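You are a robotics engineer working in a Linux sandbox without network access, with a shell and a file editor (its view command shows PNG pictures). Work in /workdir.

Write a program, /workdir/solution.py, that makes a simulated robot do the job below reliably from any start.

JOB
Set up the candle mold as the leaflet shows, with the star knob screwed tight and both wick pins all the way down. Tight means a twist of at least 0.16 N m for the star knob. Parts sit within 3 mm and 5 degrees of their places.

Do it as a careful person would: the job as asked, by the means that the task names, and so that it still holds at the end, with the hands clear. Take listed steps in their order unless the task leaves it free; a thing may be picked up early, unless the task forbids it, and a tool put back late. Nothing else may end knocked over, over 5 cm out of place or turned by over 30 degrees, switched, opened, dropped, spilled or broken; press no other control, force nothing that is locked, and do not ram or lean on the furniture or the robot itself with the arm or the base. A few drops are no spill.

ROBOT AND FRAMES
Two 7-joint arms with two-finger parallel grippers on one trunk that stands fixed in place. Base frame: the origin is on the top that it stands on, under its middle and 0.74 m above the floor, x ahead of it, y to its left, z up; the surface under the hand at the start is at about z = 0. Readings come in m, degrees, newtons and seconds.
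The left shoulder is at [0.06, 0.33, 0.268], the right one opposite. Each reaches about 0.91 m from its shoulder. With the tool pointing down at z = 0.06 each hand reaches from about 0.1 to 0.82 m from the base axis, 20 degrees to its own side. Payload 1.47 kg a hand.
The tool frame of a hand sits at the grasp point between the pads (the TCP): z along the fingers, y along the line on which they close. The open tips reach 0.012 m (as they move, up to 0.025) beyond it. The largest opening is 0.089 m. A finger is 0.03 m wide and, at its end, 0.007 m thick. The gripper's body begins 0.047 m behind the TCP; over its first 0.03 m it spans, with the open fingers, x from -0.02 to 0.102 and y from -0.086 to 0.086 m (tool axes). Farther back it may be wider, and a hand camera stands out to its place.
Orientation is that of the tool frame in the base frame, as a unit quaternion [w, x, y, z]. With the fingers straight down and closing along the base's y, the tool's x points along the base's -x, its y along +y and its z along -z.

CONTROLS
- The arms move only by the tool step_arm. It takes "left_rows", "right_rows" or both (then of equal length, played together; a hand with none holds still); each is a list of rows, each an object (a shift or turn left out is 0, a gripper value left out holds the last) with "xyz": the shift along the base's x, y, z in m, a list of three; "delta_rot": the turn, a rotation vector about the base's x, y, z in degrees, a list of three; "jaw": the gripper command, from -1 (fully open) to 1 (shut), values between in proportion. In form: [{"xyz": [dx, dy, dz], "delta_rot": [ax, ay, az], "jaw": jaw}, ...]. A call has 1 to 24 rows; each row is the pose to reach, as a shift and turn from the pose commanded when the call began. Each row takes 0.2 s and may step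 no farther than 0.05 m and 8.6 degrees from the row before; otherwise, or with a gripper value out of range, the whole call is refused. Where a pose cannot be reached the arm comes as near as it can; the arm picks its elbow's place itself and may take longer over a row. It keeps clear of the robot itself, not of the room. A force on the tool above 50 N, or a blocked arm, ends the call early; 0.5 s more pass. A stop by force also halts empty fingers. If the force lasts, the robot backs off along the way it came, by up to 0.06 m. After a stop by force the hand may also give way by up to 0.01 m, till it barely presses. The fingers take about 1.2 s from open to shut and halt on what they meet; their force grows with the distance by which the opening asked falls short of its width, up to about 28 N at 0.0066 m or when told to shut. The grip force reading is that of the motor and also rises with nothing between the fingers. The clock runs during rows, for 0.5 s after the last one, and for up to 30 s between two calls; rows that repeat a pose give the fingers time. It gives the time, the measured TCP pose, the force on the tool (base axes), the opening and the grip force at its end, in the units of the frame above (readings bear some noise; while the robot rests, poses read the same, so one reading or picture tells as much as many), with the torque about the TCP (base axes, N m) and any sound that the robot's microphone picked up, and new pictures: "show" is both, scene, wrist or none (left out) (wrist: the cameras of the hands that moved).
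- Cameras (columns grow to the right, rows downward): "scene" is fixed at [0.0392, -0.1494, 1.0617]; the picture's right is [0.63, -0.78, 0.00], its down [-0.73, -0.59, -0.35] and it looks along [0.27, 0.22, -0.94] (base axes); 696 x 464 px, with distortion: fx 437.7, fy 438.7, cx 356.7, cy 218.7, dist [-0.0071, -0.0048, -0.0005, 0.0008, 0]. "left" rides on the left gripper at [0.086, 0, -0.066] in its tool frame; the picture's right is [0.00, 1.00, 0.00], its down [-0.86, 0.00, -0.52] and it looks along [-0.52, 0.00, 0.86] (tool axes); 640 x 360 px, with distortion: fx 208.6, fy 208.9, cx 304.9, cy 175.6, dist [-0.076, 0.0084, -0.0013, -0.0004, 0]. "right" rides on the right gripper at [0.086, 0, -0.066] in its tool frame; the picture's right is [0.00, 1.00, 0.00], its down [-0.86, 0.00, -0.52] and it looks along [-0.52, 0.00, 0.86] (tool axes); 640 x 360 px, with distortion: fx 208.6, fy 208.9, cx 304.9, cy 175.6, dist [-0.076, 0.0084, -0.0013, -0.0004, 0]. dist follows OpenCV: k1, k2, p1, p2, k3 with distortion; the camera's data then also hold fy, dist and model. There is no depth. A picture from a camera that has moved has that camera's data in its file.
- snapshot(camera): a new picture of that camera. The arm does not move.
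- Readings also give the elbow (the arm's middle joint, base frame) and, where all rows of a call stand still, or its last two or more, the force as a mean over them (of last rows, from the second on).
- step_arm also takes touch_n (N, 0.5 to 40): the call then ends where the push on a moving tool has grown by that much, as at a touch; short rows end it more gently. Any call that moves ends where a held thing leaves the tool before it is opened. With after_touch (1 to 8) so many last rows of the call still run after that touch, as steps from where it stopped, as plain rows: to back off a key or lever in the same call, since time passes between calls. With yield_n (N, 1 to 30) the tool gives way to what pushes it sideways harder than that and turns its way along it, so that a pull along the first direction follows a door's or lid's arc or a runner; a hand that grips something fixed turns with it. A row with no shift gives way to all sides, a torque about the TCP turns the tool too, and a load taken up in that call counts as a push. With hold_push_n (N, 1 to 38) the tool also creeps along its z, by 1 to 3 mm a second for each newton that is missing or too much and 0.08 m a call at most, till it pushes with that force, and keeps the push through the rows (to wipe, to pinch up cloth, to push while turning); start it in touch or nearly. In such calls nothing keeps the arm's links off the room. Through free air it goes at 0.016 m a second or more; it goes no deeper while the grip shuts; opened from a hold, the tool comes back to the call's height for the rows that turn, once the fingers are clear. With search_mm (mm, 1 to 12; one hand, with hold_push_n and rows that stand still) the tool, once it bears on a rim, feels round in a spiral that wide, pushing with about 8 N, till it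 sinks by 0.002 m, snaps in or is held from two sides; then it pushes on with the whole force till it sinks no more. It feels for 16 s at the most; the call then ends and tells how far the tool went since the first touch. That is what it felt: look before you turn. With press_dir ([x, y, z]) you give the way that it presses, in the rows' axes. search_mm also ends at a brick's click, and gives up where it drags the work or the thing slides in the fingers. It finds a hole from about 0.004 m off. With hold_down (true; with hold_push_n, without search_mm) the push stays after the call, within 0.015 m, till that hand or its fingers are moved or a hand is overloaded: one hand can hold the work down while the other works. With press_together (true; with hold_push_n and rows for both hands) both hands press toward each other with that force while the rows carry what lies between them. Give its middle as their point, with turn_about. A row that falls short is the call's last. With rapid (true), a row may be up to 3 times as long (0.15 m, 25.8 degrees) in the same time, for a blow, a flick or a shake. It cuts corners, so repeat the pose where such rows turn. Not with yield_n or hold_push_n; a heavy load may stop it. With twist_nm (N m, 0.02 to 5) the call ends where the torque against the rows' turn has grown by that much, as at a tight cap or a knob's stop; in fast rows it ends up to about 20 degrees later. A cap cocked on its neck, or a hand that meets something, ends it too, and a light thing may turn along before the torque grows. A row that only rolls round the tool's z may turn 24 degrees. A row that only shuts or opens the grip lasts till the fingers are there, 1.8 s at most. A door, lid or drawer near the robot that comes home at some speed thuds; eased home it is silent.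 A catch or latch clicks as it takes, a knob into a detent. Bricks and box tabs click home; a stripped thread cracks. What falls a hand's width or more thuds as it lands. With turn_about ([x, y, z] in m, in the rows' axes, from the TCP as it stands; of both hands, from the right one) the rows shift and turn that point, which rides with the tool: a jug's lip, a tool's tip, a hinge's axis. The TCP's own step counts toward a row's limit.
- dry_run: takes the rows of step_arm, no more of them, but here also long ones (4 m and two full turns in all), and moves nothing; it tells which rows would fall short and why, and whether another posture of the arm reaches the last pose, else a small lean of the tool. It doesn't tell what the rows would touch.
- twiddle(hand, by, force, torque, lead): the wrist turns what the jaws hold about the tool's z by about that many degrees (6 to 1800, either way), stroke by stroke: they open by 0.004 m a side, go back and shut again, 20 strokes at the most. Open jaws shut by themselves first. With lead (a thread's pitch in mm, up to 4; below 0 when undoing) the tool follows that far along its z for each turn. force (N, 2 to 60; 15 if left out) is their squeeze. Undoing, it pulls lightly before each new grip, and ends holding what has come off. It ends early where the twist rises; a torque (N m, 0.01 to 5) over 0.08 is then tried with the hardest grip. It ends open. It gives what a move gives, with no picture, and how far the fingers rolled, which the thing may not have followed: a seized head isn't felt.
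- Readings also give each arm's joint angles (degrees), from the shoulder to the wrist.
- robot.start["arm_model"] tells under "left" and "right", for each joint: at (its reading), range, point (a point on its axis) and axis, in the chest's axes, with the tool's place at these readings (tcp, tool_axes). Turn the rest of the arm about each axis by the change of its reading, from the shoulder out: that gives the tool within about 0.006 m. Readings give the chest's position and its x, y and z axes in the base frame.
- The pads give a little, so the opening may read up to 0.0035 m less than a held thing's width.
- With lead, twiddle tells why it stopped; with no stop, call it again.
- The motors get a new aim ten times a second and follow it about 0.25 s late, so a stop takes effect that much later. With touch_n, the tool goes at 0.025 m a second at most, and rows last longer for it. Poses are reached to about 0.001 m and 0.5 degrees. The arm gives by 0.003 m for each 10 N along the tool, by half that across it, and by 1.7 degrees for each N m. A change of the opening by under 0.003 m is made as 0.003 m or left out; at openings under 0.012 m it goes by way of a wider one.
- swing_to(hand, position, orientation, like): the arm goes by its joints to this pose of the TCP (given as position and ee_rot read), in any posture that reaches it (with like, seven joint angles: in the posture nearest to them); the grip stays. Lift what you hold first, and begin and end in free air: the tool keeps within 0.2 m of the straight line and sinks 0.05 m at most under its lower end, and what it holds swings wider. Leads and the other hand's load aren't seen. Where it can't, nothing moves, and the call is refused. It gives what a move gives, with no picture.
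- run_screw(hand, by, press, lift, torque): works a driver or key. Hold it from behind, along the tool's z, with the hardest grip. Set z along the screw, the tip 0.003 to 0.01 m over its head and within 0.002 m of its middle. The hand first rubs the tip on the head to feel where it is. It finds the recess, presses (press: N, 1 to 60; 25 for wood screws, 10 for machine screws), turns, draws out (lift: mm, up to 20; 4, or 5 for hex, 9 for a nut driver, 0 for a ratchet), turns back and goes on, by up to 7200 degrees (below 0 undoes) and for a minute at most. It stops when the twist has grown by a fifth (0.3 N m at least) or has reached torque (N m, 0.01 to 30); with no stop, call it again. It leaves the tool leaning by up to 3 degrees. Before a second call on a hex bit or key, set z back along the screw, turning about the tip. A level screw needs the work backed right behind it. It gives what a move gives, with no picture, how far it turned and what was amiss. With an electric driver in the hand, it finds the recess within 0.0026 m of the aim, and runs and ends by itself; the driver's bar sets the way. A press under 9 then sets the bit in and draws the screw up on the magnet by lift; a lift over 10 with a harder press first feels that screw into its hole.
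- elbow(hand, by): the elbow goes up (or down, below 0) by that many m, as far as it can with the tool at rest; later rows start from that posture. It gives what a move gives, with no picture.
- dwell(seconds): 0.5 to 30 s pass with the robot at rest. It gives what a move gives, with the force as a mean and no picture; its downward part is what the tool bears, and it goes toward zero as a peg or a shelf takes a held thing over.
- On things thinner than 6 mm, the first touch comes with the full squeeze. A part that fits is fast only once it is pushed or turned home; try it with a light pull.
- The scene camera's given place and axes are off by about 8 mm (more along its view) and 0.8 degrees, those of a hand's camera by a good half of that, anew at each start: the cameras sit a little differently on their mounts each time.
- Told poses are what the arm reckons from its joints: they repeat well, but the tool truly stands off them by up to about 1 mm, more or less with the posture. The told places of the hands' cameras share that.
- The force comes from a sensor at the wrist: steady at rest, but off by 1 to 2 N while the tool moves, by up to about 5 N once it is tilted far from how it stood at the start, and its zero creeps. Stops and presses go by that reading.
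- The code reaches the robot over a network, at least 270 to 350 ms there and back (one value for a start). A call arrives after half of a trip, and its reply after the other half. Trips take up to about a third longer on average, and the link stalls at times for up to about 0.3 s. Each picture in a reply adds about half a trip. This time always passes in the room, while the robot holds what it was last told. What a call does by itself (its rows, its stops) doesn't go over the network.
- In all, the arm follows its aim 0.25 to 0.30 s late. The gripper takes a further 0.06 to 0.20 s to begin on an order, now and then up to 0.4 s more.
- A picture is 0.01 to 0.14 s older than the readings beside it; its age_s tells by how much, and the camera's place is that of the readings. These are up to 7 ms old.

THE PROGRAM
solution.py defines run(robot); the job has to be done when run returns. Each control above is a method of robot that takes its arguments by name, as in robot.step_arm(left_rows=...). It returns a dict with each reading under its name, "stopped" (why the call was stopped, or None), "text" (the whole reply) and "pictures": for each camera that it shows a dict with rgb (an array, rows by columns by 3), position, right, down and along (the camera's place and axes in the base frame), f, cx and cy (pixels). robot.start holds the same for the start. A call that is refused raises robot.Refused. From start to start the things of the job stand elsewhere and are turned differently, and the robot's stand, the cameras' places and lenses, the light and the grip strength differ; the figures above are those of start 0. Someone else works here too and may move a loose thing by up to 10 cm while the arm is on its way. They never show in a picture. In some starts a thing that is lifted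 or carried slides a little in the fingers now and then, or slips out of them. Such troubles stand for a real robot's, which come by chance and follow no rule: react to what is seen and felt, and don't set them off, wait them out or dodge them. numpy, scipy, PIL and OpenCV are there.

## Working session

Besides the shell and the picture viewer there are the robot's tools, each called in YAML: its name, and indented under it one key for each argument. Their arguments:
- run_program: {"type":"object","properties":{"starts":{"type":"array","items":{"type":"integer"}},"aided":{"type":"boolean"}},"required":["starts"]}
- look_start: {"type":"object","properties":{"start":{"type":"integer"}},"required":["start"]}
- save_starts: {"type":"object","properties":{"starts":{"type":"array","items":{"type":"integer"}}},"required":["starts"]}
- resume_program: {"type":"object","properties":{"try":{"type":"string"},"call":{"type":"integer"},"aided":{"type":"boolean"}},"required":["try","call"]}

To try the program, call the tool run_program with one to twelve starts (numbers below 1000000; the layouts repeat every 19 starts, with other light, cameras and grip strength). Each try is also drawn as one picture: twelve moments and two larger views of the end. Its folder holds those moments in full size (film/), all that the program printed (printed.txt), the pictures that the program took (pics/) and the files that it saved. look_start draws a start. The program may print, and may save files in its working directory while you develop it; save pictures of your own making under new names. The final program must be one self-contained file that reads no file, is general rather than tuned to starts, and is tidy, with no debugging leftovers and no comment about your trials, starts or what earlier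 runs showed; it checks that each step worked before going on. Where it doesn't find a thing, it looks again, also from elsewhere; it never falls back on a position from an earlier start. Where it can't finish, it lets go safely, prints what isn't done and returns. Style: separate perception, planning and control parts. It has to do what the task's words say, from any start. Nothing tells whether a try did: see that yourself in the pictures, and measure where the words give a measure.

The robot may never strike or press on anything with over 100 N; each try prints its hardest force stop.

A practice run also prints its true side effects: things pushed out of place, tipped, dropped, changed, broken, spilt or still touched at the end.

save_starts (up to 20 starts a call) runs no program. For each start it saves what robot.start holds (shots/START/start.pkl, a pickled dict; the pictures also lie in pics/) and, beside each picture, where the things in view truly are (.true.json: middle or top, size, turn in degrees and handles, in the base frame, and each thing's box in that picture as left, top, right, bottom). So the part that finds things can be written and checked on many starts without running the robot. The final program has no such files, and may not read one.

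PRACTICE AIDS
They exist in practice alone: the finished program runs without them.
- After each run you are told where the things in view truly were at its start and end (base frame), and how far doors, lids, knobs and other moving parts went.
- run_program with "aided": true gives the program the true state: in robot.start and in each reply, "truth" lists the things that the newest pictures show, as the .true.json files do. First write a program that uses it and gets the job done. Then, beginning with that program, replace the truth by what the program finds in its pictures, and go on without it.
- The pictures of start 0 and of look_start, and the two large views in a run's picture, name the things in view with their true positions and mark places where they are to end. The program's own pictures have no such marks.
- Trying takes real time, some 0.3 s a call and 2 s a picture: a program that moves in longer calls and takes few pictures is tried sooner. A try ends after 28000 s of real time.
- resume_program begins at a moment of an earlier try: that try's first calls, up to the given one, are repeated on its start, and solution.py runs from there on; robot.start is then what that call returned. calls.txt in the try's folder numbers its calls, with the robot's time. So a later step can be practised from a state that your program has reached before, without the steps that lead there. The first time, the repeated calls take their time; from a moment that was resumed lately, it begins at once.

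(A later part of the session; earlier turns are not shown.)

```bash
cd /workdir/dev; cat src/25_scene.py
```

```text
@dataclass
class Patch:
    """A level area at some height, maybe with a hole, that shows a paint.

    A strict patch may be out of view, but counts heavily where it shows another paint.
    """
    height: float
    paint: str
    area: Solid
    hole: Solid = None
    strict: bool = False


@dataclass
class Sign:
    """How a thing shows from above: patches round the anchor, a point of the thing, which rests in an attitude.

    The patches are tried in the turns given, on a map with this step.
    """
    patches: list
    anchor: tuple
    attitudes: list
    turns: range = range(1)
    step: float = 0.004


def blot(height, paint, around, size, gap):
    """A round or oblong patch of one paint in a band of another."""
    def area(more):
        return drum(size[0] / 2 + more, -1, 1) if len(size) == 1 else box(size[0] + 2 * more, size[1] + 2 * more, -1, 1)
    return [Patch(height, paint, area(0)), Patch(height, around, area(gap + 0.012), area(gap))]


def leaflet_patches():
    """From whichever side it is seen, the leaflet hides the mat, which shows close round its foot."""
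    foot, band = blot(0.0, "not mat", "mat", (LEAFLET_WIDTH - 0.02, LEAFLET_DEPTH - 0.02), 0.02)
    lean = np.tan(np.radians(LEAFLET_LEAN))
    sheet = [Patch(height, "not mat", box(LEAFLET_WIDTH - 0.02, 0.024, -1, 1, y=height * lean - LEAFLET_DEPTH / 2))
             for height in (0.08, 0.16, 0.24)]
    return [band] + [replace(patch, strict=True) for patch in [foot] + sheet]


def attitudes(turns=(0,), tilts=(0,), rolls=(0,)):
    return [spin("z", turn) @ spin("y", tilt) @ spin("z", roll)
            for turn, tilt, roll in itertools.product(turns, tilts, rolls)]


KIT = {"leaflet": 1, "base": 1, "board": 2, "tube": 2, "seal": 2, "pin": 2, "yoke": 1, "knob": 1}
FLAT_LYING = ("leaflet", "base", "board")
HALF_ROUND, COMPASS = range(0, 180, 6), range(0, 360, 30)
TUBE_MIDDLE, PIN_HEAD = (0, 0, TUBE_LENGTH / 2), (0, 0, (HEAD_BOTTOM + PIN_TOP) / 2)
SIGNS = {
    "leaflet": [Sign(leaflet_patches(), (0, LEAFLET_DEPTH / 2, 0), attitudes((0, 180)), range(0, 360, 5), 0.01)],
    "base": [Sign(blot(PLATE[2], "pale", "mat", PLATE[:2], 0.003), (0, 0, 0), attitudes((0, 180)), HALF_ROUND, 0.005)],
    "base with parts": [Sign(blot(PLATE[2], "not mat", "mat", PLATE[:2], 0.003), (0, 0, 0), attitudes((0, 180)),
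                             HALF_ROUND, 0.005)],
    "board": [Sign(blot(BOARD[2], "not mat", "mat", BOARD[:2], 0.003), (0, 0, 0), attitudes(), HALF_ROUND, 0.005)],
    "tube": [Sign(blot(0.09, "dark", "not dark", (0.038,), 0.003), (0, 0, TUBE_LENGTH), attitudes()),
             Sign(blot(0.04, "not mat", "mat", (TUBE_LENGTH, 0.04), 0.006), TUBE_MIDDLE, attitudes(tilts=(90,)),
                  HALF_ROUND),
             Sign(blot(0.045, "pale", "not pale", (TUBE_LENGTH, 0.024), 0.008), TUBE_MIDDLE, attitudes(tilts=(90,)),
                  HALF_ROUND)],
    "seal": [Sign(blot(0.02, "red", "not red", (0.044,), 0.008), (0, 0, FLANGE_TOP),
                  attitudes(tilts=(0, 180)) + attitudes(COMPASS[::3], (18,))),
             Sign(blot(0.03, "red", "not red", (0.014, 0.044), 0.012), (0, 0, 0.008), attitudes((0, 180), (90,)),
                  HALF_ROUND)],
    "yoke": [Sign(blot(0.02, "yellow", "not yellow", YOKE[:2], 0.006), (0, 0, BOSS_HEIGHT),
                  list(spin("x", (0, 90, 180, 270))), HALF_ROUND),
             Sign([Patch(height, "yellow", drum(0.005, -1, 1)) for height in (0.02, 0.073, 0.13)], (0, 0, 0.012),
                  attitudes(COMPASS, (90,)))],
    "pin": [Sign(blot(0.12, "blue", "not blue", (0.014,), 0.006), (0, 0, 0.11), attitudes()),
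            Sign(blot(0.012, "blue", "not blue", (0.016,), 0.006), PIN_HEAD, attitudes(range(0, 360, 10), (87,)))],
    "knob": [Sign(blot(0.02, "slate", "not slate", (0.028,), 0.008), (0, 0, 0.014),
                  attitudes((0, 20, 40), (0, 180)) + attitudes(COMPASS, (50, 90), (30,)))],
}
DRIFT = spread((0.001, 0.001, 0.0001), (0.03, 0.03, 1))
SEAT_PLAY = {"seal": 0.005, "tube": 0.005, "yoke": 0.004, "knob": 0.004, "pin": 0.0025}
HEIGHTS_OVER_SEAT = {"knob": (0.0, 0.004, 0.007), "pin": (0.0, 0.005, 0.011, 0.018, 0.026)}
TABLE_MIDDLE, TABLE_SPAN = np.array([0.5, 0.0, 0.0]), np.array([0.5, 0.66])


def square_grid(span, step):
    """Points in rows and columns, up to span (in x and y) from the origin."""
    xs, ys = (step * np.arange(-count, count + 1) for count in np.broadcast_to(span / step, 2).astype(int))
    return np.stack(np.meshgrid(xs, ys, [0.0], indexing="ij"), -1)[:, :, 0]


def paint_maps(views, points, paints, solids):
    """How well a grid of points matches each paint, the nearer views counting more; and which points show."""
    known, matches = np.zeros(points.shape[:2]), {paint: 0 for paint in paints}
    for view in views:
        seen = view.sees(points.reshape(-1, 3), solids).reshape(known.shape)
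        weight = seen / ((points - view.camera[:3, 3]) ** 2).sum(2)
        colours = view.colours(view.pixels(points))
        known += weight
        for paint in matches:
            matches[paint] += weight * paint_match(paint, colours)
    return {paint: np.float32(match / (known + 1e-6)) for paint, match in matches.items()}, np.float32(known > 0)


def sightings(views, sign, solids, middle, span):
    """Places within span of the middle where the views show a sign, best first: (pose, how well it matches)."""
    size = max(np.linalg.norm(np.abs(patch.area.pose[:2, 3]) + patch.area.half[:2]) for patch in sign.patches)
    places, cells = middle * (1, 1, 0) + square_grid(span, sign.step), square_grid(size, sign.step)
    scores = np.ones((len(sign.turns),) + places.shape[:2], np.float32)
    for height in {patch.height for patch in sign.patches}:
        patches = [patch for patch in sign.patches if patch.height == height]
        matches, known = paint_maps(views, places + height * UP, [patch.paint for patch in patches], solids)
        for (score, turn), patch in itertools.product(zip(scores, sign.turns), patches):
            turned = carry(spin("z", -turn), cells)
            mask = (patch.area.distance(turned) < 0) & (patch.hole.distance(turned) > 0 if patch.hole else True)
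            match, seen = (cv2.filter2D(values, -1, np.float32(mask / mask.sum()), borderType=cv2.BORDER_CONSTANT)
                           for values in (matches[patch.paint], known))
            share = (match + 1 - seen) ** 5 if patch.strict else match / np.maximum(seen, 0.7)
            score *= np.clip(share, 0, 1) ** (2 / len(sign.patches))
    best = scores.max(0)
    while best.max() > 0.12:
        row, column = np.unravel_index(best.argmax(), best.shape)
        place = places[row, column]
        yield shift(*place) @ spin("z", sign.turns[scores[:, row, column].argmax()]), float(best[row, column])
        best[np.linalg.norm(places - place, axis=2) < 0.02 + size / 4] = 0


class Scene:
    """What is known of the table and the things on it."""

    def __init__(self, columns):
        self.things = []
        self.robot = MAST + columns
        self.outline = self.spots = self.bare_spots = None
        self.calibrated = False
        self.held = None
        self.last_fitted = []

    def of_kind(self, kind):
        return [thing for thing in self.things if thing.kind == kind]

    def missing(self, kind):
        return KIT[kind] - sum(member == kind for thing in self.things for member, _ in thing.members())

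    def solids(self, without=None):
        return self.robot + [solid for thing in self.things if thing is not without for solid in thing.solids()]

    def map_table(self, views):
        """Finds the outline of the mat, spots all over it, and those before the robot with bare mat all round."""
        places = TABLE_MIDDLE + square_grid(TABLE_SPAN, 0.005)
        matches, _ = paint_maps(views, places, ["mat"], self.robot)
        mat = cv2.medianBlur(np.uint8(matches["mat"] > 0.5), 5)
        count, labels, stats, _ = cv2.connectedComponentsWithStats(mat)
        if count < 2:
            raise Trouble("the mat is not in view")
        areas = stats[1:, cv2.CC_STAT_AREA]
        mat = np.isin(labels, 1 + np.flatnonzero(areas > 0.15 * areas.max()))
        self.outline = cv2.convexHull(np.float32(places[mat][:, :2]))
        self.spots = np.array([spot for spot in places[::2, ::2].reshape(-1, 3) if self.on_table(spot)])
        bare = (cv2.erode(np.uint8(mat), np.ones((15, 15))) > 0) & (places[..., 0] > 0.19)
        self.bare_spots = places[::4, ::4][bare[::4, ::4]]

    def on_table(self, point, margin=0.0):
        return cv2.pointPolygonTest(self.outline, point[:2].tolist(), True) > -margin

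    def floor_under(self, points, margin=0.0):
        """The height of the mat, a board or the base plate under each point; they count as wider by the margin."""
        floor = np.zeros(len(points))
        for thing in self.of_kind("board") + self.of_kind("base"):
            plate = thing.solids()[0]
            floor[plate.distance(points * (1, 1, 0) + plate.half[2] * UP) < margin] = 2 * plate.half[2]
        return floor

    def odds_of(self, guess):
        """How likely a pose is before looking.

        Most parts stand upright, the yoke is seldom askew or on its end, and no part floats or cuts into a board.
        """
        if guess.kind in FLAT_LYING:
            return 1.0
        points = guess.points()
        sunk, lifted = ((points[:, 2] - self.floor_under(points, margin)).min() for margin in (-0.002, 0.002))
        odds = np.interp(guess.tilt, (1.5, 3, 120, 150), (1.0, 0.9, 0.9, 0.8))
        if guess.kind == "yoke":
            rise = np.abs(guess.pose[2, :3])
            odds *= (0.8 if rise.max() < np.cos(np.radians(0.25)) else 1.0) * (0.5 if rise[0] > 0.9 else 1.0)
        return odds * (0.6 if sunk < -0.004 or lifted > 0.004 else 1.0)

    def resting(self, kind, pose):
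        """Guesses at a thing, with the doubt of a first sighting: the pose at each height at which it could rest."""
        guess = Thing(kind, pose, spread((0.012, 0.012, 0.0003), (0.1, 0.1, 7)))
        heights, askew = set(self.floor_under(pose[:3, 3] + ring(0.012, 8))), []
        if kind in FLAT_LYING:
            heights = {0.0}
        elif kind == "pin" and guess.tilt < 1:
            heights, guess.doubt = {PIN_IN_HOLDER}, spread((0.012, 0.012, 0.0003), 0.3)
        elif kind == "pin":
            head = carry(pose, PIN_HEAD)
            guess.doubt = spread_about(shift(*head), (0.012, 0.012, 0.0003), (2, 2, 7), guess.middle)
            heights = set(pose[2, 3] - head[2] + HEAD_RADIUS + self.floor_under(head + ring(0.012, 8)))
        elif kind == "yoke":
            heights = {height + pose[2, 3] - guess.points()[:, 2].min() for height in heights}
            askew = [Thing(kind, moved(pose, (max(heights) - pose[2, 3]) * UP), spread((0.012, 0.012, 0.002), 7))]
        elif guess.tilt >= 1:
            points, guess.doubt = guess.points(), spread((0.012, 0.012, 0.002), 7)
            heights = {round(pose[2, 3] + (floor - points[:, 2]).max(), 3)
                       for floor in (min(heights), self.floor_under(points))}
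        return [Thing(kind, moved(pose, (height - pose[2, 3]) * UP), guess.doubt) for height in heights] + askew

    def best_leaflet(self, guesses, views):
        """Fits each guess to all views at once; its merit tells how much of the hidden mat it accounts for."""
        hidden, explained = 1.0, np.zeros(len(guesses))
        for guess in guesses:
            fit([guess], views, [], (14, 8, 5, 3, 2))
        for view in views:
            spots = self.spots[view.sees(self.spots, self.robot)]
            if len(spots):
                votes = 1 - 3 * paint_match("mat", view.colours(view.pixels(spots)[None])[0])
                hidden += np.maximum(votes, 0).sum()
                explained += [votes @ (sheet.blocks(view.camera[:3, 3], spots) | foot.blocks(view.camera[:3, 3], spots))
                              for sheet, foot, *_ in (guess.solids() for guess in guesses)]
        return 2 * explained.max() / hidden, guesses[explained.argmax()]

    def best_guess(self, guesses, views, without):
        """Fits each guess to the nearest views that show it; returns the best one's merit and that guess."""
        if guesses[0].kind == "leaflet":
            return self.best_leaflet(guesses, views)
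        points, solids = guesses[0].points()[::7] + 0.002 * UP, self.solids(without)
        worth = [view.sees(points, solids).mean() ** 2 / np.linalg.norm(view.camera[:3, 3] - points.mean(0))
                 for view in views]
        views = [views[i] for i in np.argsort(worth)[::-1][:3 if self.calibrated else 1] if worth[i] > 0]
        others, striped = [thing for thing in self.things if thing is not without], {}
        for used, reaches, keep in ((views[:1], (8, 4), 5), (views, (4, 3, 2), 1)):
            merits = []
            for guess in guesses:
                doubt = guess.doubt
                (share, shown), = fit([guess], used, others, reaches)
                if guess not in striped:
                    striped[guess] = sum(ramp(stripes(view, guess, solids), 0.08, 0.18) for view in used)
                merits.append(self.odds_of(guess) * share * ramp(shown, 0, 20) * (1 - striped[guess] / 2))
                guess.doubt = guess.doubt if keep == 1 else doubt
            guesses = [guesses[i] for i in np.argsort(merits)[::-1][:keep]]
        return max(merits), guesses[0]

    def candidates(self, kind, count, overviews, views, old=None):
        """The likeliest new things of a kind, best first, with their merits; near an old one, if that is given."""
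        middle, span = (old.middle, 0.11 + old.size / 2) if old else (TABLE_MIDDLE, TABLE_SPAN)
        fitted = old.fitted if old else self.last_fitted if kind == "base" else []
        found, (tries, overhang) = [], (8, 0.04) if kind == "leaflet" and not old or fitted else (count + 2, 0.0)
        for sign in SIGNS["base with parts" if fitted else kind]:
            on_table = ((place, match) for place, match in sightings(overviews, sign, self.solids(old), middle, span)
                        if self.on_table(place[:3, 3], overhang))
            first = 0
            for place, match in itertools.islice(on_table, tries):
                first = max(first, match)
                if match < 0.35 * first:
                    break
                poses = [place @ attitude for attitude in sign.attitudes]
                guesses = [guess for pose in poses
                           for guess in self.resting(kind, moved(pose, -pose[:3, :3] @ sign.anchor * (1, 1, 0)))]
                for guess in guesses:
                    guess.fitted = list(fitted)
                merit, guess = self.best_guess(guesses, views, old)
                found.append((merit + match, merit, guess))
        for total, merit, guess in sorted(found, key=lambda entry: -entry[0]):
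            gaps = [np.linalg.norm(guess.middle - Thing(kind, pose).middle)
                    for thing in self.things if thing is not old for member, pose in thing.members() if member == kind]
            if merit > 0.15 and total > 0.85 and min(gaps, default=1) > (0.16 if kind == "board" else 0.03):
                yield merit, guess

    def discover(self, overviews, views, kinds=tuple(KIT)):
        """Looks all over the table for the things that are missing, and adds those that it finds."""
        for kind in kinds:
            count = self.missing(kind)
            for _, thing in itertools.islice(self.candidates(kind, count, overviews, views), count):
                self.things.append(thing)
                if kind == "pin" and thing.tilt < 10:
                    self.things.append(Thing("holder", shift(*thing.pose[:2, 3])))

    def start_anew(self, overviews, views):
        """With the cameras calibrated, measures the leaflet again and finds all other things afresh."""
        _, leaflet = self.best_leaflet(self.resting("leaflet", self.of_kind("leaflet")[0].pose), views)
        self.things, self.calibrated = [leaflet], True
        self.discover(overviews, views)

    def calibrate(self, mount, views):
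        """Corrects a camera's mount from views of the same things; returns whether all views agree on the base."""
        marks = [thing for thing in self.things if thing.kind not in ("leaflet", "holder") and thing.tilt < 1]
        for mark in marks:
            mark.doubt = spread((0.01, 0.01, 0.0003), (0.1, 0.1, 5))
        fit(marks, views, self.things, (14, 9, 6, 4, 3, 2, 2), [mount])
        base = self.of_kind("base")[0]
        checks = [fit([Thing("base", base.pose, base.doubt)], [view], [], (2,))[0] for view in views]
        return all(share > 0.35 for share, shown in checks if shown > 100)

    def shows(self, thing, view):
        """Whether enough of a thing is in view to tell if it is there."""
        points = np.vstack([solid.surface() for solid in thing.solids()]) * (1, 1, 0.95) + 0.002 * UP
        return view.sees(points, self.solids(thing)).mean() > 0.5

    def follow(self, thing, view, old):
        """Fits a new guess at the old thing to one view; returns its confirmed share and that guess."""
        guess = Thing(thing.kind, thing.pose, thing.doubt + DRIFT, thing.fitted)
        if thing.kind in FLAT_LYING:
            guess.pose, guess.doubt = shift(*thing.pose[:2, 3]) @ spin("z", heading(thing.pose)), 9 * DRIFT
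        (share, _), = fit([guess], [view], [other for other in self.things if other is not old], (5, 3, 2))
        return share, guess

    def refind(self, thing, views):
        """A thing near its known pose or, if that matches better, what the newest view shows round there."""
        known = Thing(thing.kind, thing.pose, thing.doubt + 9 * DRIFT, thing.fitted)
        merit, known = self.best_guess([known], views, thing)
        options = [(merit / self.odds_of(known) ** 0.7, known)]
        options += itertools.islice(self.candidates(thing.kind, 1, views[-1:], views, thing), 1)
        return max(options, key=lambda option: option[0])[1]

    def update(self, views, focus, target=None):
        """Checks the things near the focus, and most closely the target, in the newest view.

        A target that is gone is taken off the list; a neighbour stays where it was unless it clearly shows
        elsewhere. Returns how far any of them has moved.
        """
        view, farthest = views[-1], 0.0
        for thing in sorted(self.things, key=lambda thing: thing is not target):
            if thing is not target and (thing is self.held or thing.kind == "holder" or not self.shows(thing, view)
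                                        or np.linalg.norm((thing.middle - focus)[:2]) > 0.22):
                continue
            closely = thing is target and thing.kind != "base"
            share, guess = self.follow(self.refind(thing, views) if closely else thing, view, thing)
            if share < 0.35:
                anew = self.follow(self.refind(thing, [view]), view, thing)
                share, guess = anew if anew[0] > share + 0.1 else (share, guess)
            gap = thing.gap_to(guess.pose) / (3 if thing.kind in ("leaflet", "board") else 1)
            if share > (0.25 if thing is target or gap < 0.004 else 0.45):
                farthest = max(farthest, gap)
                thing.pose, thing.doubt = guess.pose, guess.doubt
            elif thing is target:
                self.lose(thing)
                return np.inf
        return farthest

    def lose(self, thing):
        self.things.remove(thing)
        if thing.kind == "base":
            self.last_fitted = thing.fitted

    def measure_held(self, view, tool, opening):
        """Fits the held part; it is taken to have slid or swivelled between the pads only where that fits better.

        A pose gains nothing by hiding edges that would otherwise show.
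        """
        part, others = self.held, [thing for thing in self.things if thing is not self.held]
        pads, place, fits, usual = tool @ shift(z=0.015), invert(tool) @ part.pose, [], None
        narrowing = min(opening / (2 * FLANGE_RADIUS), 1.0) if part.kind == "seal" else 1.0
        squash = invert(place) @ np.diag([1.0, narrowing, 1.0, 1.0]) @ place
        for slide, swivel, reaches, odds in ((0.0002, 0.2, (4, 2), 1.0), (0.003, 0.4, (8, 4, 2), 0.9),
                                             (0.003, 4.0, (8, 4, 2), 0.8), (0.012, 12.0, (18, 10, 5, 3, 2), 0.7)):
            doubt = spread_about(pads, (slide / 12, 0.001, 0), (0.4, swivel, 0.4), part.middle)
            guess = Thing(part.kind, part.pose @ squash, doubt + spread((0.0001, 0.0001, slide), 0))
            (share, shown), = fit([guess], [view], others, reaches)
            usual = usual or max(shown, 1)
            fits.append((odds * share * min(shown / usual, 1), guess.pose @ np.linalg.inv(squash)))
        merit, pose = max(fits, key=lambda entry: entry[0])
        if merit > 0.2:
            part.pose = pose
        return merit > 0.2

    def measure_on(self, mold, part, view, doubt, heights=(0.0,)):
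        """Fits a part on the mold by itself, from some heights over its seat; returns the best share and pose."""
        rest = Thing("base", mold.pose, fitted=[other for other in mold.fitted if other is not part])
        others, fits = [thing for thing in self.things if thing is not mold] + [rest], []
        for height in heights:
            guess = Thing(part.kind, moved(mold.pose @ part.pose, height * UP), doubt)
            (share, shown), = fit([guess], [view], others, (6, 3, 2))
            fits.append((share * ramp(shown, 0, 20), guess.pose))
        return max(fits, key=lambda entry: entry[0])

    def pin_seat(self, mold, end, view):
        """A pin's seat at one end of the mold, under the hole of the yoke as that really lies."""
        seat = mold.pose @ seat_of("pin", end)
        yoke = next(part for part in mold.fitted if part.kind == "yoke")
        share, pose = self.measure_on(mold, yoke, view, spread((0.001, 0.001, 0.0003), 0.6))
        if share > 0.5:
            holes = carry(pose, [(-CAVITY_X, 0, YOKE[2]), (CAVITY_X, 0, YOKE[2])])
            seat[:2, 3] = holes[np.linalg.norm(holes - seat[:3, 3], axis=1).argmin(), :2]
        return seat

    def seat(self, part, end, view):
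        """Counts a part as fitted if the view shows it in its seat; otherwise it is a loose part again.

        The knob is on its thread by then and stays there; it fails the check only if it clearly shows too high.
        """
        mold = self.of_kind("base")[0]
        seat = nearest_twin(part.kind, seat_of(part.kind, end), invert(mold.pose) @ part.pose, part.kind == "knob")
        fitted = Thing(part.kind, seat)
        self.things.remove(part)
        mold.fitted.append(fitted)
        self.update([view], mold.middle, mold)
        if part.kind in HEIGHTS_OVER_SEAT:
            doubt, least = spread((0.0005, 0.0005, 0.003), (0.3, 0.3, 1.8)), 0.6
        else:
            doubt, least = spread((0.003, 0.003, 0.001), 1.8), 0.3
        share, pose = self.measure_on(mold, fitted, view, doubt, HEIGHTS_OVER_SEAT.get(part.kind, (0.0,)))
        shown, seated = share > least, fitted.gap_to(invert(mold.pose) @ pose) < SEAT_PLAY[part.kind]
        if part.kind == "knob" or shown and seated:
            return seated or not shown
        mold.fitted.remove(fitted)
        if shown:
            self.things.append(Thing(part.kind, pose, 9 * DRIFT))
        return False
```

```bash
cd /workdir/dev; cat src/30_planning.py src/35_grasps.py
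```

```text
# ======================================================================================================
# Planning
# ======================================================================================================

UPPER_ARM = np.array([0.0525, 0.0, 0.293])
FOREARM = np.array([-0.0775, 0.0, 0.3425])
WRIST_TO_TCP = np.array([-0.076, 0.0, 0.247])
TOOL_FLIP = np.diag([-1.0, -1.0, 1.0])
LEAST_ELBOW_BEND = 33.0
FAR = 0.03
ARM_ROOM = box(1.1, 1.3, 0, 0.75, x=0.35)

# Rows of balls that cover the right arm, with the bridges beside its joints; the left arm is its mirror image.
# Each is (the joint that carries it, its ends as seen from the shoulder, elbow or wrist, how many balls, radius).
LINKS = [(1, (0, 0.08, 0), (0, 0.08, 0.13), 3, 0.06), (2, UPPER_ARM / 4, UPPER_ARM, 4, 0.075),
         (3, (0, -0.085, 0), (-0.0775, -0.085, 0.1), 3, 0.062), (3, (-0.039, 0, 0.051), (-0.0775, 0, 0.103), 2, 0.07),
         (4, (0, 0, -0.192), (0, 0, 0), 5, 0.064), (4, (0, -0.078, -0.065), (0, -0.078, 0), 3, 0.053),
         (5, (-0.038, 0, 0), (-0.076, 0, 0), 2, 0.058), (5, (-0.076, 0, 0.038), (-0.076, 0, 0.077), 2, 0.058)]
LINK_JOINTS, LINK_RADII = (np.repeat([link[i] for link in LINKS], [link[3] for link in LINKS]) for i in (0, 4))


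def rot(axis, radians):
    return spin(axis, np.degrees(radians))[..., :3, :3]


def hand_balls(opening):
    """Balls (centres in the tool frame, radii with their safety margins) that cover the hand."""
    pad, tip = opening / 2, tip_reach(opening)
    swing = np.arcsin((pad - 0.009) / 0.055) + np.radians(27)
    pivot = np.array([0, 0.035, -0.091])
    knuckle = pivot + 0.049 * np.array([0, np.sin(swing), np.cos(swing)])
    across = np.linspace(-0.0145, 0.0145, 7)
    finger = [(lattice(across, (pad + 0.0005, pad + 0.0065), (tip - 0.0005, tip - 0.006)), 0.002),
              (lattice(across, (pad + 0.0005, pad + 0.0125), tip - np.array([0.013, 0.021, 0.029])), 0.003),
              (lattice((-0.009, 0, 0.009), (pad + 0.009,), tip - np.array([0.038, 0.048])), 0.012),
              (np.linspace([0, pad + 0.011, tip - 0.046], knuckle, 5), 0.013),
              (np.linspace(knuckle, pivot, 4)[1:3], 0.013)]
    body = [(lattice((-0.008, 0.008), np.linspace(-0.04, 0.04, 7), (-0.059, -0.075)), 0.017),
            (lattice((-0.005, 0.005), np.linspace(-0.03, 0.03, 5), (-0.097,)), 0.027),
            (lattice((0,), (-0.018, 0, 0.018), (-0.122, -0.145)), 0.041),
            (lattice((-0.045, -0.034), (-0.008, 0.008), (-0.092, -0.106, -0.12)), 0.017),
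            (np.linspace([0.035, 0, -0.122], [0.08, 0, -0.092], 6), 0.012),
            (lattice((0.085, 0.101), (-0.007, 0.007), (-0.069, -0.087)), 0.021)]
    groups = finger + [(centres * (1, -1, 1), radius) for centres, radius in finger] + body
    return (np.vstack([centres for centres, _ in groups]),
            np.concatenate([np.full(len(centres), radius) for centres, radius in groups]))


class Arm:
    """Kinematics of one arm; joint angles are in degrees, as the robot reads them."""

    def __init__(self, side, start):
        model = start["arm_model"][side]
        self.side = side
        self.shoulder = np.array(model["point"][0]) + start["chest position"]
        self.signs = np.where(np.arange(7) % 2, 1.0, np.sign(model["axis"][0][2]))
        self.low, self.high = np.array(model["range"]).T + [[6.0], [-6.0]]
        self.low[3] = LEAST_ELBOW_BEND
        self.links = [(joint, np.linspace(first, last, count) * (1, -OUTWARD[side], 1))
                      for joint, first, last, count, _ in LINKS]

    def column(self, radius):
        """The fixed part of the arm, under its shoulder."""
        return drum(radius, 0, 0.33).at(shift(*self.shoulder[:2]))

    def room_to_roll(self, joints):
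        """How far the last joint can still turn the tool clockwise about its z."""
        last = np.asarray(joints)[..., 6]
        return self.high[6] - last if self.signs[6] > 0 else last - self.low[6]

    def _chain(self, joints):
        angles = np.radians(np.asarray(joints) * self.signs)
        turns = list(itertools.accumulate((rot("zy"[i % 2], angles[..., i]) for i in range(7)), np.matmul))
        elbow = self.shoulder + turns[2] @ UPPER_ARM
        wrist = elbow + turns[3] @ FOREARM
        return turns, elbow, wrist, wrist + turns[5] @ WRIST_TO_TCP

    def tool(self, joints):
        turns, _, _, tcp = self._chain(joints)
        pose = np.zeros(tcp.shape[:-1] + (4, 4)) + np.eye(4)
        pose[..., :3, :3], pose[..., :3, 3] = turns[6] @ TOOL_FLIP, tcp
        return pose

    def link_balls(self, joints):
        """Centres of balls (with LINK_RADII) along the upper arm, the forearm and the wrist."""
        turns, elbow, wrist, _ = self._chain(joints)
        origins = [self.shoulder] * 3 + [elbow, wrist, wrist]
        return np.concatenate([origins[joint][..., None, :] + centres @ np.swapaxes(turns[joint], -1, -2)
                               for joint, centres in self.links], -2)

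    def within_limits(self, joints):
        return ((joints > self.low) & (joints < self.high)).all(-1)

    def postures(self, pose):
        """All joint angles, in steps of the last joint, that give this tool pose."""
        last = np.radians(np.arange(-168.0, 169.0, 1.5))
        hand = pose[:3, :3] @ TOOL_FLIP @ rot("z", -last)
        to_wrist = pose[:3, 3] - hand @ WRIST_TO_TCP - self.shoulder
        upper, fore = np.linalg.norm(UPPER_ARM), np.linalg.norm(FOREARM)
        cosine = ((to_wrist ** 2).sum(1) - upper ** 2 - fore ** 2) / (2 * upper * fore)
        bend = (np.arccos(np.clip(cosine, -1, 1)) + np.arctan2(UPPER_ARM[0], UPPER_ARM[2])
                - np.arctan2(FOREARM[0], FOREARM[2]))
        span = UPPER_ARM + rot("y", bend) @ FOREARM
        lean = np.arctan2(span[:, 0], span[:, 2])
        line, hinge = unit(to_wrist), hand[:, :, 1]
        along = (hinge * line).sum(1)
        across = hinge - along[:, None] * line
        swivel = -along / (np.tan(bend - lean) * np.linalg.norm(across, axis=1) + 1e-12)
        valid = (np.abs(cosine) < 1) & (np.abs(swivel) < 1)
        swivel, across, found = np.clip(swivel, -1, 1)[:, None], unit(across), []
        for turn, flip in itertools.product((1, -1), repeat=2):
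            out = swivel * across + turn * np.sqrt(1 - swivel ** 2) * np.cross(line, across)
            arm = np.stack([out, np.cross(line, out), line], -1) @ rot("y", -lean)
            rest = np.swapaxes(arm @ rot("y", bend), 1, 2) @ hand
            angles = [np.arctan2(flip * arm[:, 1, 2], flip * arm[:, 0, 2]),
                      flip * np.arccos(np.clip(arm[:, 2, 2], -1, 1)),
                      np.arctan2(flip * arm[:, 2, 1], -flip * arm[:, 2, 0]), bend,
                      np.arctan2(-rest[:, 0, 1], rest[:, 1, 1]), np.arctan2(-rest[:, 2, 0], rest[:, 2, 2]), last]
            joints = np.degrees(np.stack(angles, 1)) * self.signs
            found.append(joints[valid & self.within_limits(joints)])
        return np.vstack(found)

    def strain(self, joints):
        """How awkward postures are: 0 for an upright elbow and joints far from their ends."""
        room = np.minimum(joints - self.low, self.high - joints)
        return ((joints[..., 2] / 70) ** 2 + (joints[..., 4] / 110) ** 2 + (joints[..., 0] / 200) ** 2
                + 2.0 * (joints[..., 5] < -5) + (np.maximum(0, 1 - room / 25) ** 2).sum(-1))

    def follow(self, joints, poses):
        """The joint path of least motion along straight lines through poses, or None if there is none."""
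        joints = np.array(joints, float)
        path, last = [joints], self.tool(joints)
        for corner in poses:
            for goal in between(last, corner, 0.012, 5.0):
                for _ in range(2):
                    turns, elbow, wrist, tcp = self._chain(joints)
                    axes = np.array([turns[i][:, 2 - i % 2] for i in range(7)]) * self.signs[:, None]
                    pivots = np.array([self.shoulder] * 3 + [elbow, wrist, wrist, tcp])
                    jacobian = np.vstack([np.cross(axes, tcp - pivots).T, axes.T])
                    way, turn = difference(frame(turns[6] @ TOOL_FLIP, tcp), goal)
                    step = np.linalg.lstsq(jacobian, np.r_[way, np.radians(turn)], rcond=None)[0]
                    joints = joints + np.degrees(step)
                if np.abs(joints - path[-1]).max() > 14 or not self.within_limits(joints):
                    return None
                path.append(joints)
            last = corner


class Space:
    """What one arm has to keep clear of: the table, the things on it and the rest of the robot."""

    def __init__(self, arm, solids, other_arm, other_joints):
        self.arm = arm
        self.solids = solids + MAST + [other_arm.column(0.09)]
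        self.column = arm.column(0.09)
        hand, radii = hand_balls(FULL_OPENING)
        self.other = np.vstack([other_arm.link_balls(other_joints), carry(other_arm.tool(other_joints), hand[::3])])
        self.other_radii = np.r_[LINK_RADII + 0.015, radii[::3] + 0.06]

    def gaps(self, centres, radii, solids):
        """For each set of balls, its least gap (up to FAR) to the table, the other arm and each solid."""
        flat, sizes = centres.reshape(-1, 3), np.tile(radii, len(centres))
        low, high = flat.min(0) - radii.max() - FAR, flat.max(0) + radii.max() + FAR
        gaps = np.full((len(solids) + 2, len(flat)), FAR)
        gaps[0] = np.minimum(flat[:, 2] - sizes, FAR)
        near = ((self.other + self.other_radii[:, None] > low) & (self.other - self.other_radii[:, None] < high)).all(1)
        if near.any():
            gaps[1] = np.minimum((cdist(flat, self.other[near]) - self.other_radii[near]).min(1) - sizes, FAR)
        for row, solid in zip(gaps[2:], solids):
            middle, extent = solid.pose[:3, 3], np.abs(solid.pose[:3, :3]) @ solid.half
            if (middle + extent > low).all() and (middle - extent < high).all():
                close = np.flatnonzero(np.abs(flat[:, 2] - middle[2]) - sizes < extent[2] + FAR)
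                row[close] = np.minimum(solid.distance(flat[close]) - sizes[close], FAR)
        return gaps.reshape(len(gaps), len(centres), -1).min(2).T

    def hand_gaps(self, poses, opening):
        centres, radii = hand_balls(opening)
        return self.gaps(carry(np.asarray(poses), centres), radii, self.solids + [self.column])

    def load_gaps(self, poses, load):
        """Gaps of a held part, whose pose is given in the tool frame."""
        points = np.vstack([solid.surface() for solid in load.solids()])
        return self.gaps(carry(np.asarray(poses), points), np.full(len(points), 0.003), self.solids + [self.column])

    def link_gaps(self, path):
        """The least gap of the links to anything, and of the hand and the forearm to their own upper arm."""
        balls, upper, lower = self.arm.link_balls(path), LINK_JOINTS < 3, LINK_JOINTS > 3
        hand, sizes = hand_balls(FULL_OPENING)
        ends = np.concatenate([carry(self.arm.tool(path), hand[::5]), balls[:, lower]], 1)
        sizes = np.r_[sizes[::5] + 0.035, LINK_RADII[lower] - 0.03]
        own = np.linalg.norm(ends[:, :, None] - balls[:, None, upper], axis=-1) - sizes[:, None] - LINK_RADII[upper]
        return np.min([self.gaps(balls, LINK_RADII, self.solids).min(1), own.min((1, 2)),
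                       (self.column.distance(balls[:, lower]) - LINK_RADII[lower]).min(1) + 0.03], 0)

    def path_gaps(self, path, opening, load=None):
        poses = self.arm.tool(path)
        gaps = np.minimum(self.link_gaps(path), self.hand_gaps(poses, opening).min(1))
        return gaps if load is None else np.minimum(gaps, self.load_gaps(poses, load).min(1))


class Route:
    """A search for swings, straight lines in joint space, from one posture to another."""

    def __init__(self, space, start, goal, opening, load, barred):
        self.space, self.arm, self.opening, self.load, self.barred = space, space.arm, opening, load, barred
        self.ends = np.array([start, goal], float)
        self.end_places = self.arm.tool(self.ends)[:, :3, 3]
        self.end_gaps = space.path_gaps(self.ends, opening, load)

    def is_clear(self, start, end):
        """Whether a swing is allowed and free, with more room away from the route's ends than at them."""
        if any(np.allclose((start, end), leg, atol=3) for leg in self.barred):
            return False
        path = np.linspace(start, end, int(np.abs(end - start).max() / 3) + 3)
        tcp = self.arm.tool(path)[:, :3, 3]
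        chord = unit(tcp[-1] - tcp[0])
        along = np.clip((tcp - tcp[0]) @ chord, 0, np.linalg.norm(tcp[-1] - tcp[0]))
        if (np.linalg.norm(tcp - tcp[0] - along[:, None] * chord, axis=1).max() > 0.16
                or tcp[:, 2].min() < min(tcp[0, 2], tcp[-1, 2]) - 0.03):
            return False
        needed = np.minimum((self.end_gaps - 0.002 + 0.1 * cdist(tcp, self.end_places)).min(1), 0.02)
        return bool((self.space.path_gaps(path, self.opening, self.load) >= needed).all())

    def low_stops(self):
        """Postures a little over the ends and the straight line between them, or beside that line."""
        for share, rise, outward in itertools.product((0, 0.25, 0.5, 0.75, 1), (0.025, 0.06), (0.0, 0.08)):
            seed, place = ((1 - share) * start + share * end for start, end in (self.ends, self.end_places))
            place = place + rise * UP + outward * unit(place * (1, 1, 0))
            path = self.arm.follow(seed, [frame(self.arm.tool(seed)[:3, :3], place)])
            if path is not None:
                yield path[-1]

    def high_stops(self):
        """Postures high over each end, and upright ones between the ends."""
        for seed, rise, inward in itertools.product(self.ends, (0.06, 0.14, 0.24), (0.0, 0.1, 0.2)):
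            pose = self.arm.tool(seed)
            home = unit((self.arm.shoulder - pose[:3, 3]) * (1, 1, 0))
            path = self.arm.follow(seed, [moved(pose, rise * UP + inward * home)])
            if path is not None:
                yield path[-1]
        for blend, back in itertools.product(np.linspace(*self.ends, 5), (-10.0, -35.0)):
            joints = np.array([blend[0] + blend[2], back, 0.0, 85.0 - back, 0.0, 95.0, blend[6]])
            if self.arm.within_limits(joints):
                yield joints

    def random_stops(self):
        """The postures along a way that is found by growing a tree from each end; none if the trees don't meet."""
        random, trees = np.random.default_rng(len(self.barred)), [[[end]] for end in self.ends]

        def extend(tree, target):
            trail = min(tree, key=lambda trail: np.linalg.norm(trail[-1] - target))
            while (gap := np.abs(target - trail[-1]).max()) > 0.01:
                joints = trail[-1] + (target - trail[-1]) * min(1, 30 / gap)
                if ARM_ROOM.distance(self.arm.link_balls(joints)).max() > 0 or not self.is_clear(trail[-1], joints):
                    break
                trail = trail + [joints]
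                tree.append(trail)
            return trail

        for turn in range(200):
            aim = self.ends[0] + random.random() * (self.ends[1] - self.ends[0]) + random.normal(0, 20 + turn / 4, 7)
            trail = extend(trees[turn % 2], np.clip(aim, self.arm.low, self.arm.high))
            other = extend(trees[1 - turn % 2], trail[-1])
            if np.allclose(other[-1], trail[-1], atol=0.02):
                return trail[1:] + other[1:-1]
        return []

    def shortest(self, stops):
        """The postures after the start on the shortest free way by these stops, or None."""
        nodes, queue, reached = [*self.ends, *stops], [(0.0, 0, ())], set()
        while queue:
            cost, node, trail = heapq.heappop(queue)
            if node in reached or trail and not self.is_clear(nodes[trail[-1]], nodes[node]):
                continue
            if node == 1:
                return [nodes[i] for i in trail[1:] + (1,)]
            reached.add(node)
            for other in set(range(len(nodes))) - reached:
                step, ahead, behind = (np.abs(nodes[a] - nodes[b]).max()
                                       for a, b in ((node, other), (other, 1), (node, 1)))
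                heapq.heappush(queue, (cost + step + ahead - behind + 50 * (other != 1), other, trail + (node,)))
        return None

    def find(self):
        """The first free way among ever more roundabout ones; a load is kept low if it can be.

        The more swings were refused, the more roundabout the first way that is tried.
        """
        choices = [list] + [self.low_stops] * bool(self.load) + [self.high_stops, self.random_stops]
        first = min(len(self.barred) * 2 // 3, len(choices) - 1)
        return next(filter(None, (self.shortest(stops()) for stops in choices[first:])), None)


@dataclass(eq=False)
class Grasp:
    """A tool pose in the part's frame, the opening that holds the part, and the opening to come with."""
    pose: np.ndarray
    width: float
    pitch: float
    cost: float

    @property
    def wide(self):
        return min(self.width + 0.018, FULL_OPENING)

    @property
    def in_line(self):
        """Whether a roll of the hand turns the part about its own axis."""
        return angle_between(self.pose[:3, 2], -UP) < 4 and np.linalg.norm(invert(self.pose)[:2, 3]) < 0.003


def pinch(width, spot, pitch, across=0.0, depth=0.0, cost=0.0):
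    """A grasp that closes along the y of a frame in the part, coming down its z but for the pitch.

    The frame's origin lies "depth" behind the fingertips and "across" off their middle.
    """
    pose = spot @ spin("x", 180) @ spin("y", pitch) @ shift(-across, 0, depth - tip_reach(width))
    return Grasp(pose, width, pitch, cost + 0.3 * (pitch < 0))


def usual_grasps(kind):
    """Grasps from about the part's upper side that leave its foot free for the seat."""
    for pitch in range(-60, 61, 10):
        sine, cost = np.sin(np.radians(abs(pitch))), (abs(pitch) / 25) ** 1.5
        corner = -np.sign(pitch) * min(0.008, 0.0004 * abs(pitch))
        dip = (0.015 - abs(corner)) * sine
        if kind == "seal" and abs(pitch) <= 40:
            yield pinch(2 * FLANGE_RADIUS, shift(z=0.003 + dip), pitch, corner, cost=cost)
        elif kind == "tube":
            for grip, more in ((0.030, 0.0), (0.018, 1.0)):
                yield pinch(2 * TUBE_RADIUS, shift(z=TUBE_LENGTH - grip), pitch, corner, cost=cost + more)
        elif kind == "yoke" and abs(pitch) <= 30:
            yield pinch(YOKE[1], shift(z=0.004 + 0.015 * sine), pitch, cost=cost)
        elif kind == "knob":
            spot = shift(z=max(HUB_TOP, 0.003 + 0.015 * sine))
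            yield pinch(STAR_FLATS, spot, pitch, cost=cost)
            yield pinch(2 * STAR_RADIUS, spot @ spin("z", 30), pitch, cost=cost + 1)
        elif kind == "pin":
            yield pinch(2 * HEAD_RADIUS, shift(z=HEAD_BOTTOM + 0.003 + dip), pitch, corner, cost=cost)


# Where else a part can be pinched: (width, frame in the part, least depth between the pads).
PINCHES = {
    "seal": [(2 * FLANGE_RADIUS, shift(z=0.006), 0.001), (2 * PLUG_RADIUS, shift(z=0.013), 0.002)],
    "tube": [(2 * TUBE_RADIUS, shift(z=TUBE_LENGTH - grip), 0.004) for grip in (0.024, 0.012)],
    "yoke": [(YOKE[1], shift(x, 0, z), 0.002) for x, z in ((0.0, 0.012), (-0.055, 0.009), (0.055, 0.009))]
    + [(YOKE[2], shift(0.05, 0, 0.009) @ spin("x", turn), 0.002) for turn in (-90, 90)],
    "knob": [(STAR_FLATS, shift(z=0.017), 0.003)]
    + [(2 * STAR_RADIUS, shift(z=height) @ spin("z", 30), 0.002) for height in (0.017, 0.0135)],
    "pin": [(2 * HEAD_RADIUS, shift(z=0.107), 0.002)]
    + [(2 * SHAFT_RADIUS, shift(z=height), 0.0015) for height in (0.075, 0.05)],
}


def other_grasps(kind, step):
    """Grasps from any side, for parts that lie awkwardly."""
    for (width, spot, depth), pitch, across in itertools.product(PINCHES[kind], range(-180, 180, step),
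                                                                 (0.0, -0.009, 0.009)):
        depth += 0.003 * abs(np.sin(np.radians(pitch))) * (kind != "pin")
        yield pinch(width, spot, pitch, across, depth, 2 + abs(pitch) / 60 + 50 * abs(across) + 100 * abs(spot[0, 3]))


@dataclass
class Visit:
    """A reach to a tool pose: the first posture, the corners of the ways in and out, and the gap under the part."""
    side: str
    joints: np.ndarray
    way_in: list
    way_out: list
    cost: float
    gap: float = 0.0


CLEAR_HEIGHT, BACK_OFF = 0.145, 0.04


def ways_up(arm, pose, first, below):
    """Ways from a tool pose, through a first shift, to where what hangs "below" the TCP is over everything."""
    near = moved(pose, first)
    home = unit((arm.shoulder - pose[:3, 3]) * (1, 1, 0))
    rise = max(CLEAR_HEIGHT + below - near[2, 3], 0.015)
    for inward in (0.0, 0.04, 0.09, 0.15, -0.05):
        yield [near, moved(near, rise * UP + inward * home)]


def hang_of(load):
    return max(0.03, -min(solid.surface()[:, 2].min() for solid in load.solids()))


def plan_visit(space, pose, opening, load, lift, joints_now, taking, roll):
    """Plans the empty way (along the fingers) and the loaded way (upward) to and from a tool pose."""
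    arm = space.arm
    postures = arm.postures(pose)
    if not len(postures):
        return None
    costs = arm.strain(postures) + np.abs(postures - joints_now).max(1) / 300
    costs[(space.link_gaps(postures) < 0) | (arm.room_to_roll(postures) < roll)] = np.inf
    below = hang_of(Thing(load.kind, frame(pose[:3, :3]) @ load.pose))

    def load_passes(path):
        """A part that is taken from right beside something only has to get steadily away from that."""
        tools = arm.tool(path[int(lift / 0.012) + 1:])
        gaps, way = space.load_gaps(tools, load), cdist(tools[:, :3, 3], tools[:1, :3, 3])
        return (gaps > taking * np.minimum(gaps[0] - 0.001 + 0.15 * way, 0)).all()

    def hand_passes(path):
        """The open hand has to keep off the part itself."""
        centres, radii = hand_balls(opening)
        return all((solid.at(pose).distance(carry(arm.tool(path), centres)) > radii).all() for solid in load.solids())

    def first_free(joints, ways, passes):
        for way in ways:
            path = arm.follow(joints, way)
            if path is not None and space.path_gaps(path, opening).min() > 0 and passes(path):
                return way, path[-1]
        return None

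    for _ in range(4):
        best = int(np.argmin(costs))
        if not np.isfinite(costs[best]):
            break
        joints, cost = postures[best], costs[best]
        costs[np.abs(postures - joints).max(1) < 25] = np.inf
        empty = first_free(joints, ways_up(arm, pose, -BACK_OFF * pose[:3, 2], 0.03), hand_passes)
        loaded = empty and first_free(joints, ways_up(arm, pose, lift * UP, below), load_passes)
        if loaded:
            (way_in, begin), (way_out, _) = (empty, loaded) if taking else (loaded, empty)
            return Visit(arm.side, begin, way_in[::-1] + [pose], way_out, float(cost))
    return None


def tool_poses(space, part_poses, grasp):
    """The (cost, tool pose) pairs of a grasp at which the hand is free and maybe in reach, cheapest first."""
    poses = part_poses @ grasp.pose
    wrist = poses[:, :3, 3] - WRIST_TO_TCP[2] * poses[:, :3, 2] - space.arm.shoulder
    poses = poses[(poses[:, 2, 2] < -0.3) & (np.linalg.norm(wrist, axis=1) < 0.72)]
    if not len(poses):
        return []
    gaps = np.minimum(space.hand_gaps(poses, grasp.wide), space.hand_gaps(poses, grasp.width))
    costs = (np.maximum(0, 1 - gaps / 0.015) ** 2).sum(1) + 2 * (1 + poses[:, 2, 2]) + 3 * np.abs(poses[:, 2, 1])
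    return [(costs[i], poses[i]) for i in np.argsort(costs) if gaps[i].min() > 0]


def best_visit(space, kind, part_poses, grasp, joints_now, taking, lift, roll=0.0):
    """The best of the first few visits that work with this grasp at any of the part's poses."""
    load, best, tries = Thing(kind, invert(grasp.pose)), None, 0
    for cost, pose in tool_poses(space, part_poses, grasp):
        if best is not None and (cost + 0.3 > best.cost or tries > 5):
            break
        visit = plan_visit(space, pose, grasp.wide, load, lift, joints_now, taking, roll)
        tries += visit is not None
        if visit is not None and (best is None or visit.cost + cost < best.cost):
            visit.cost += cost
            best = visit
    return best
```

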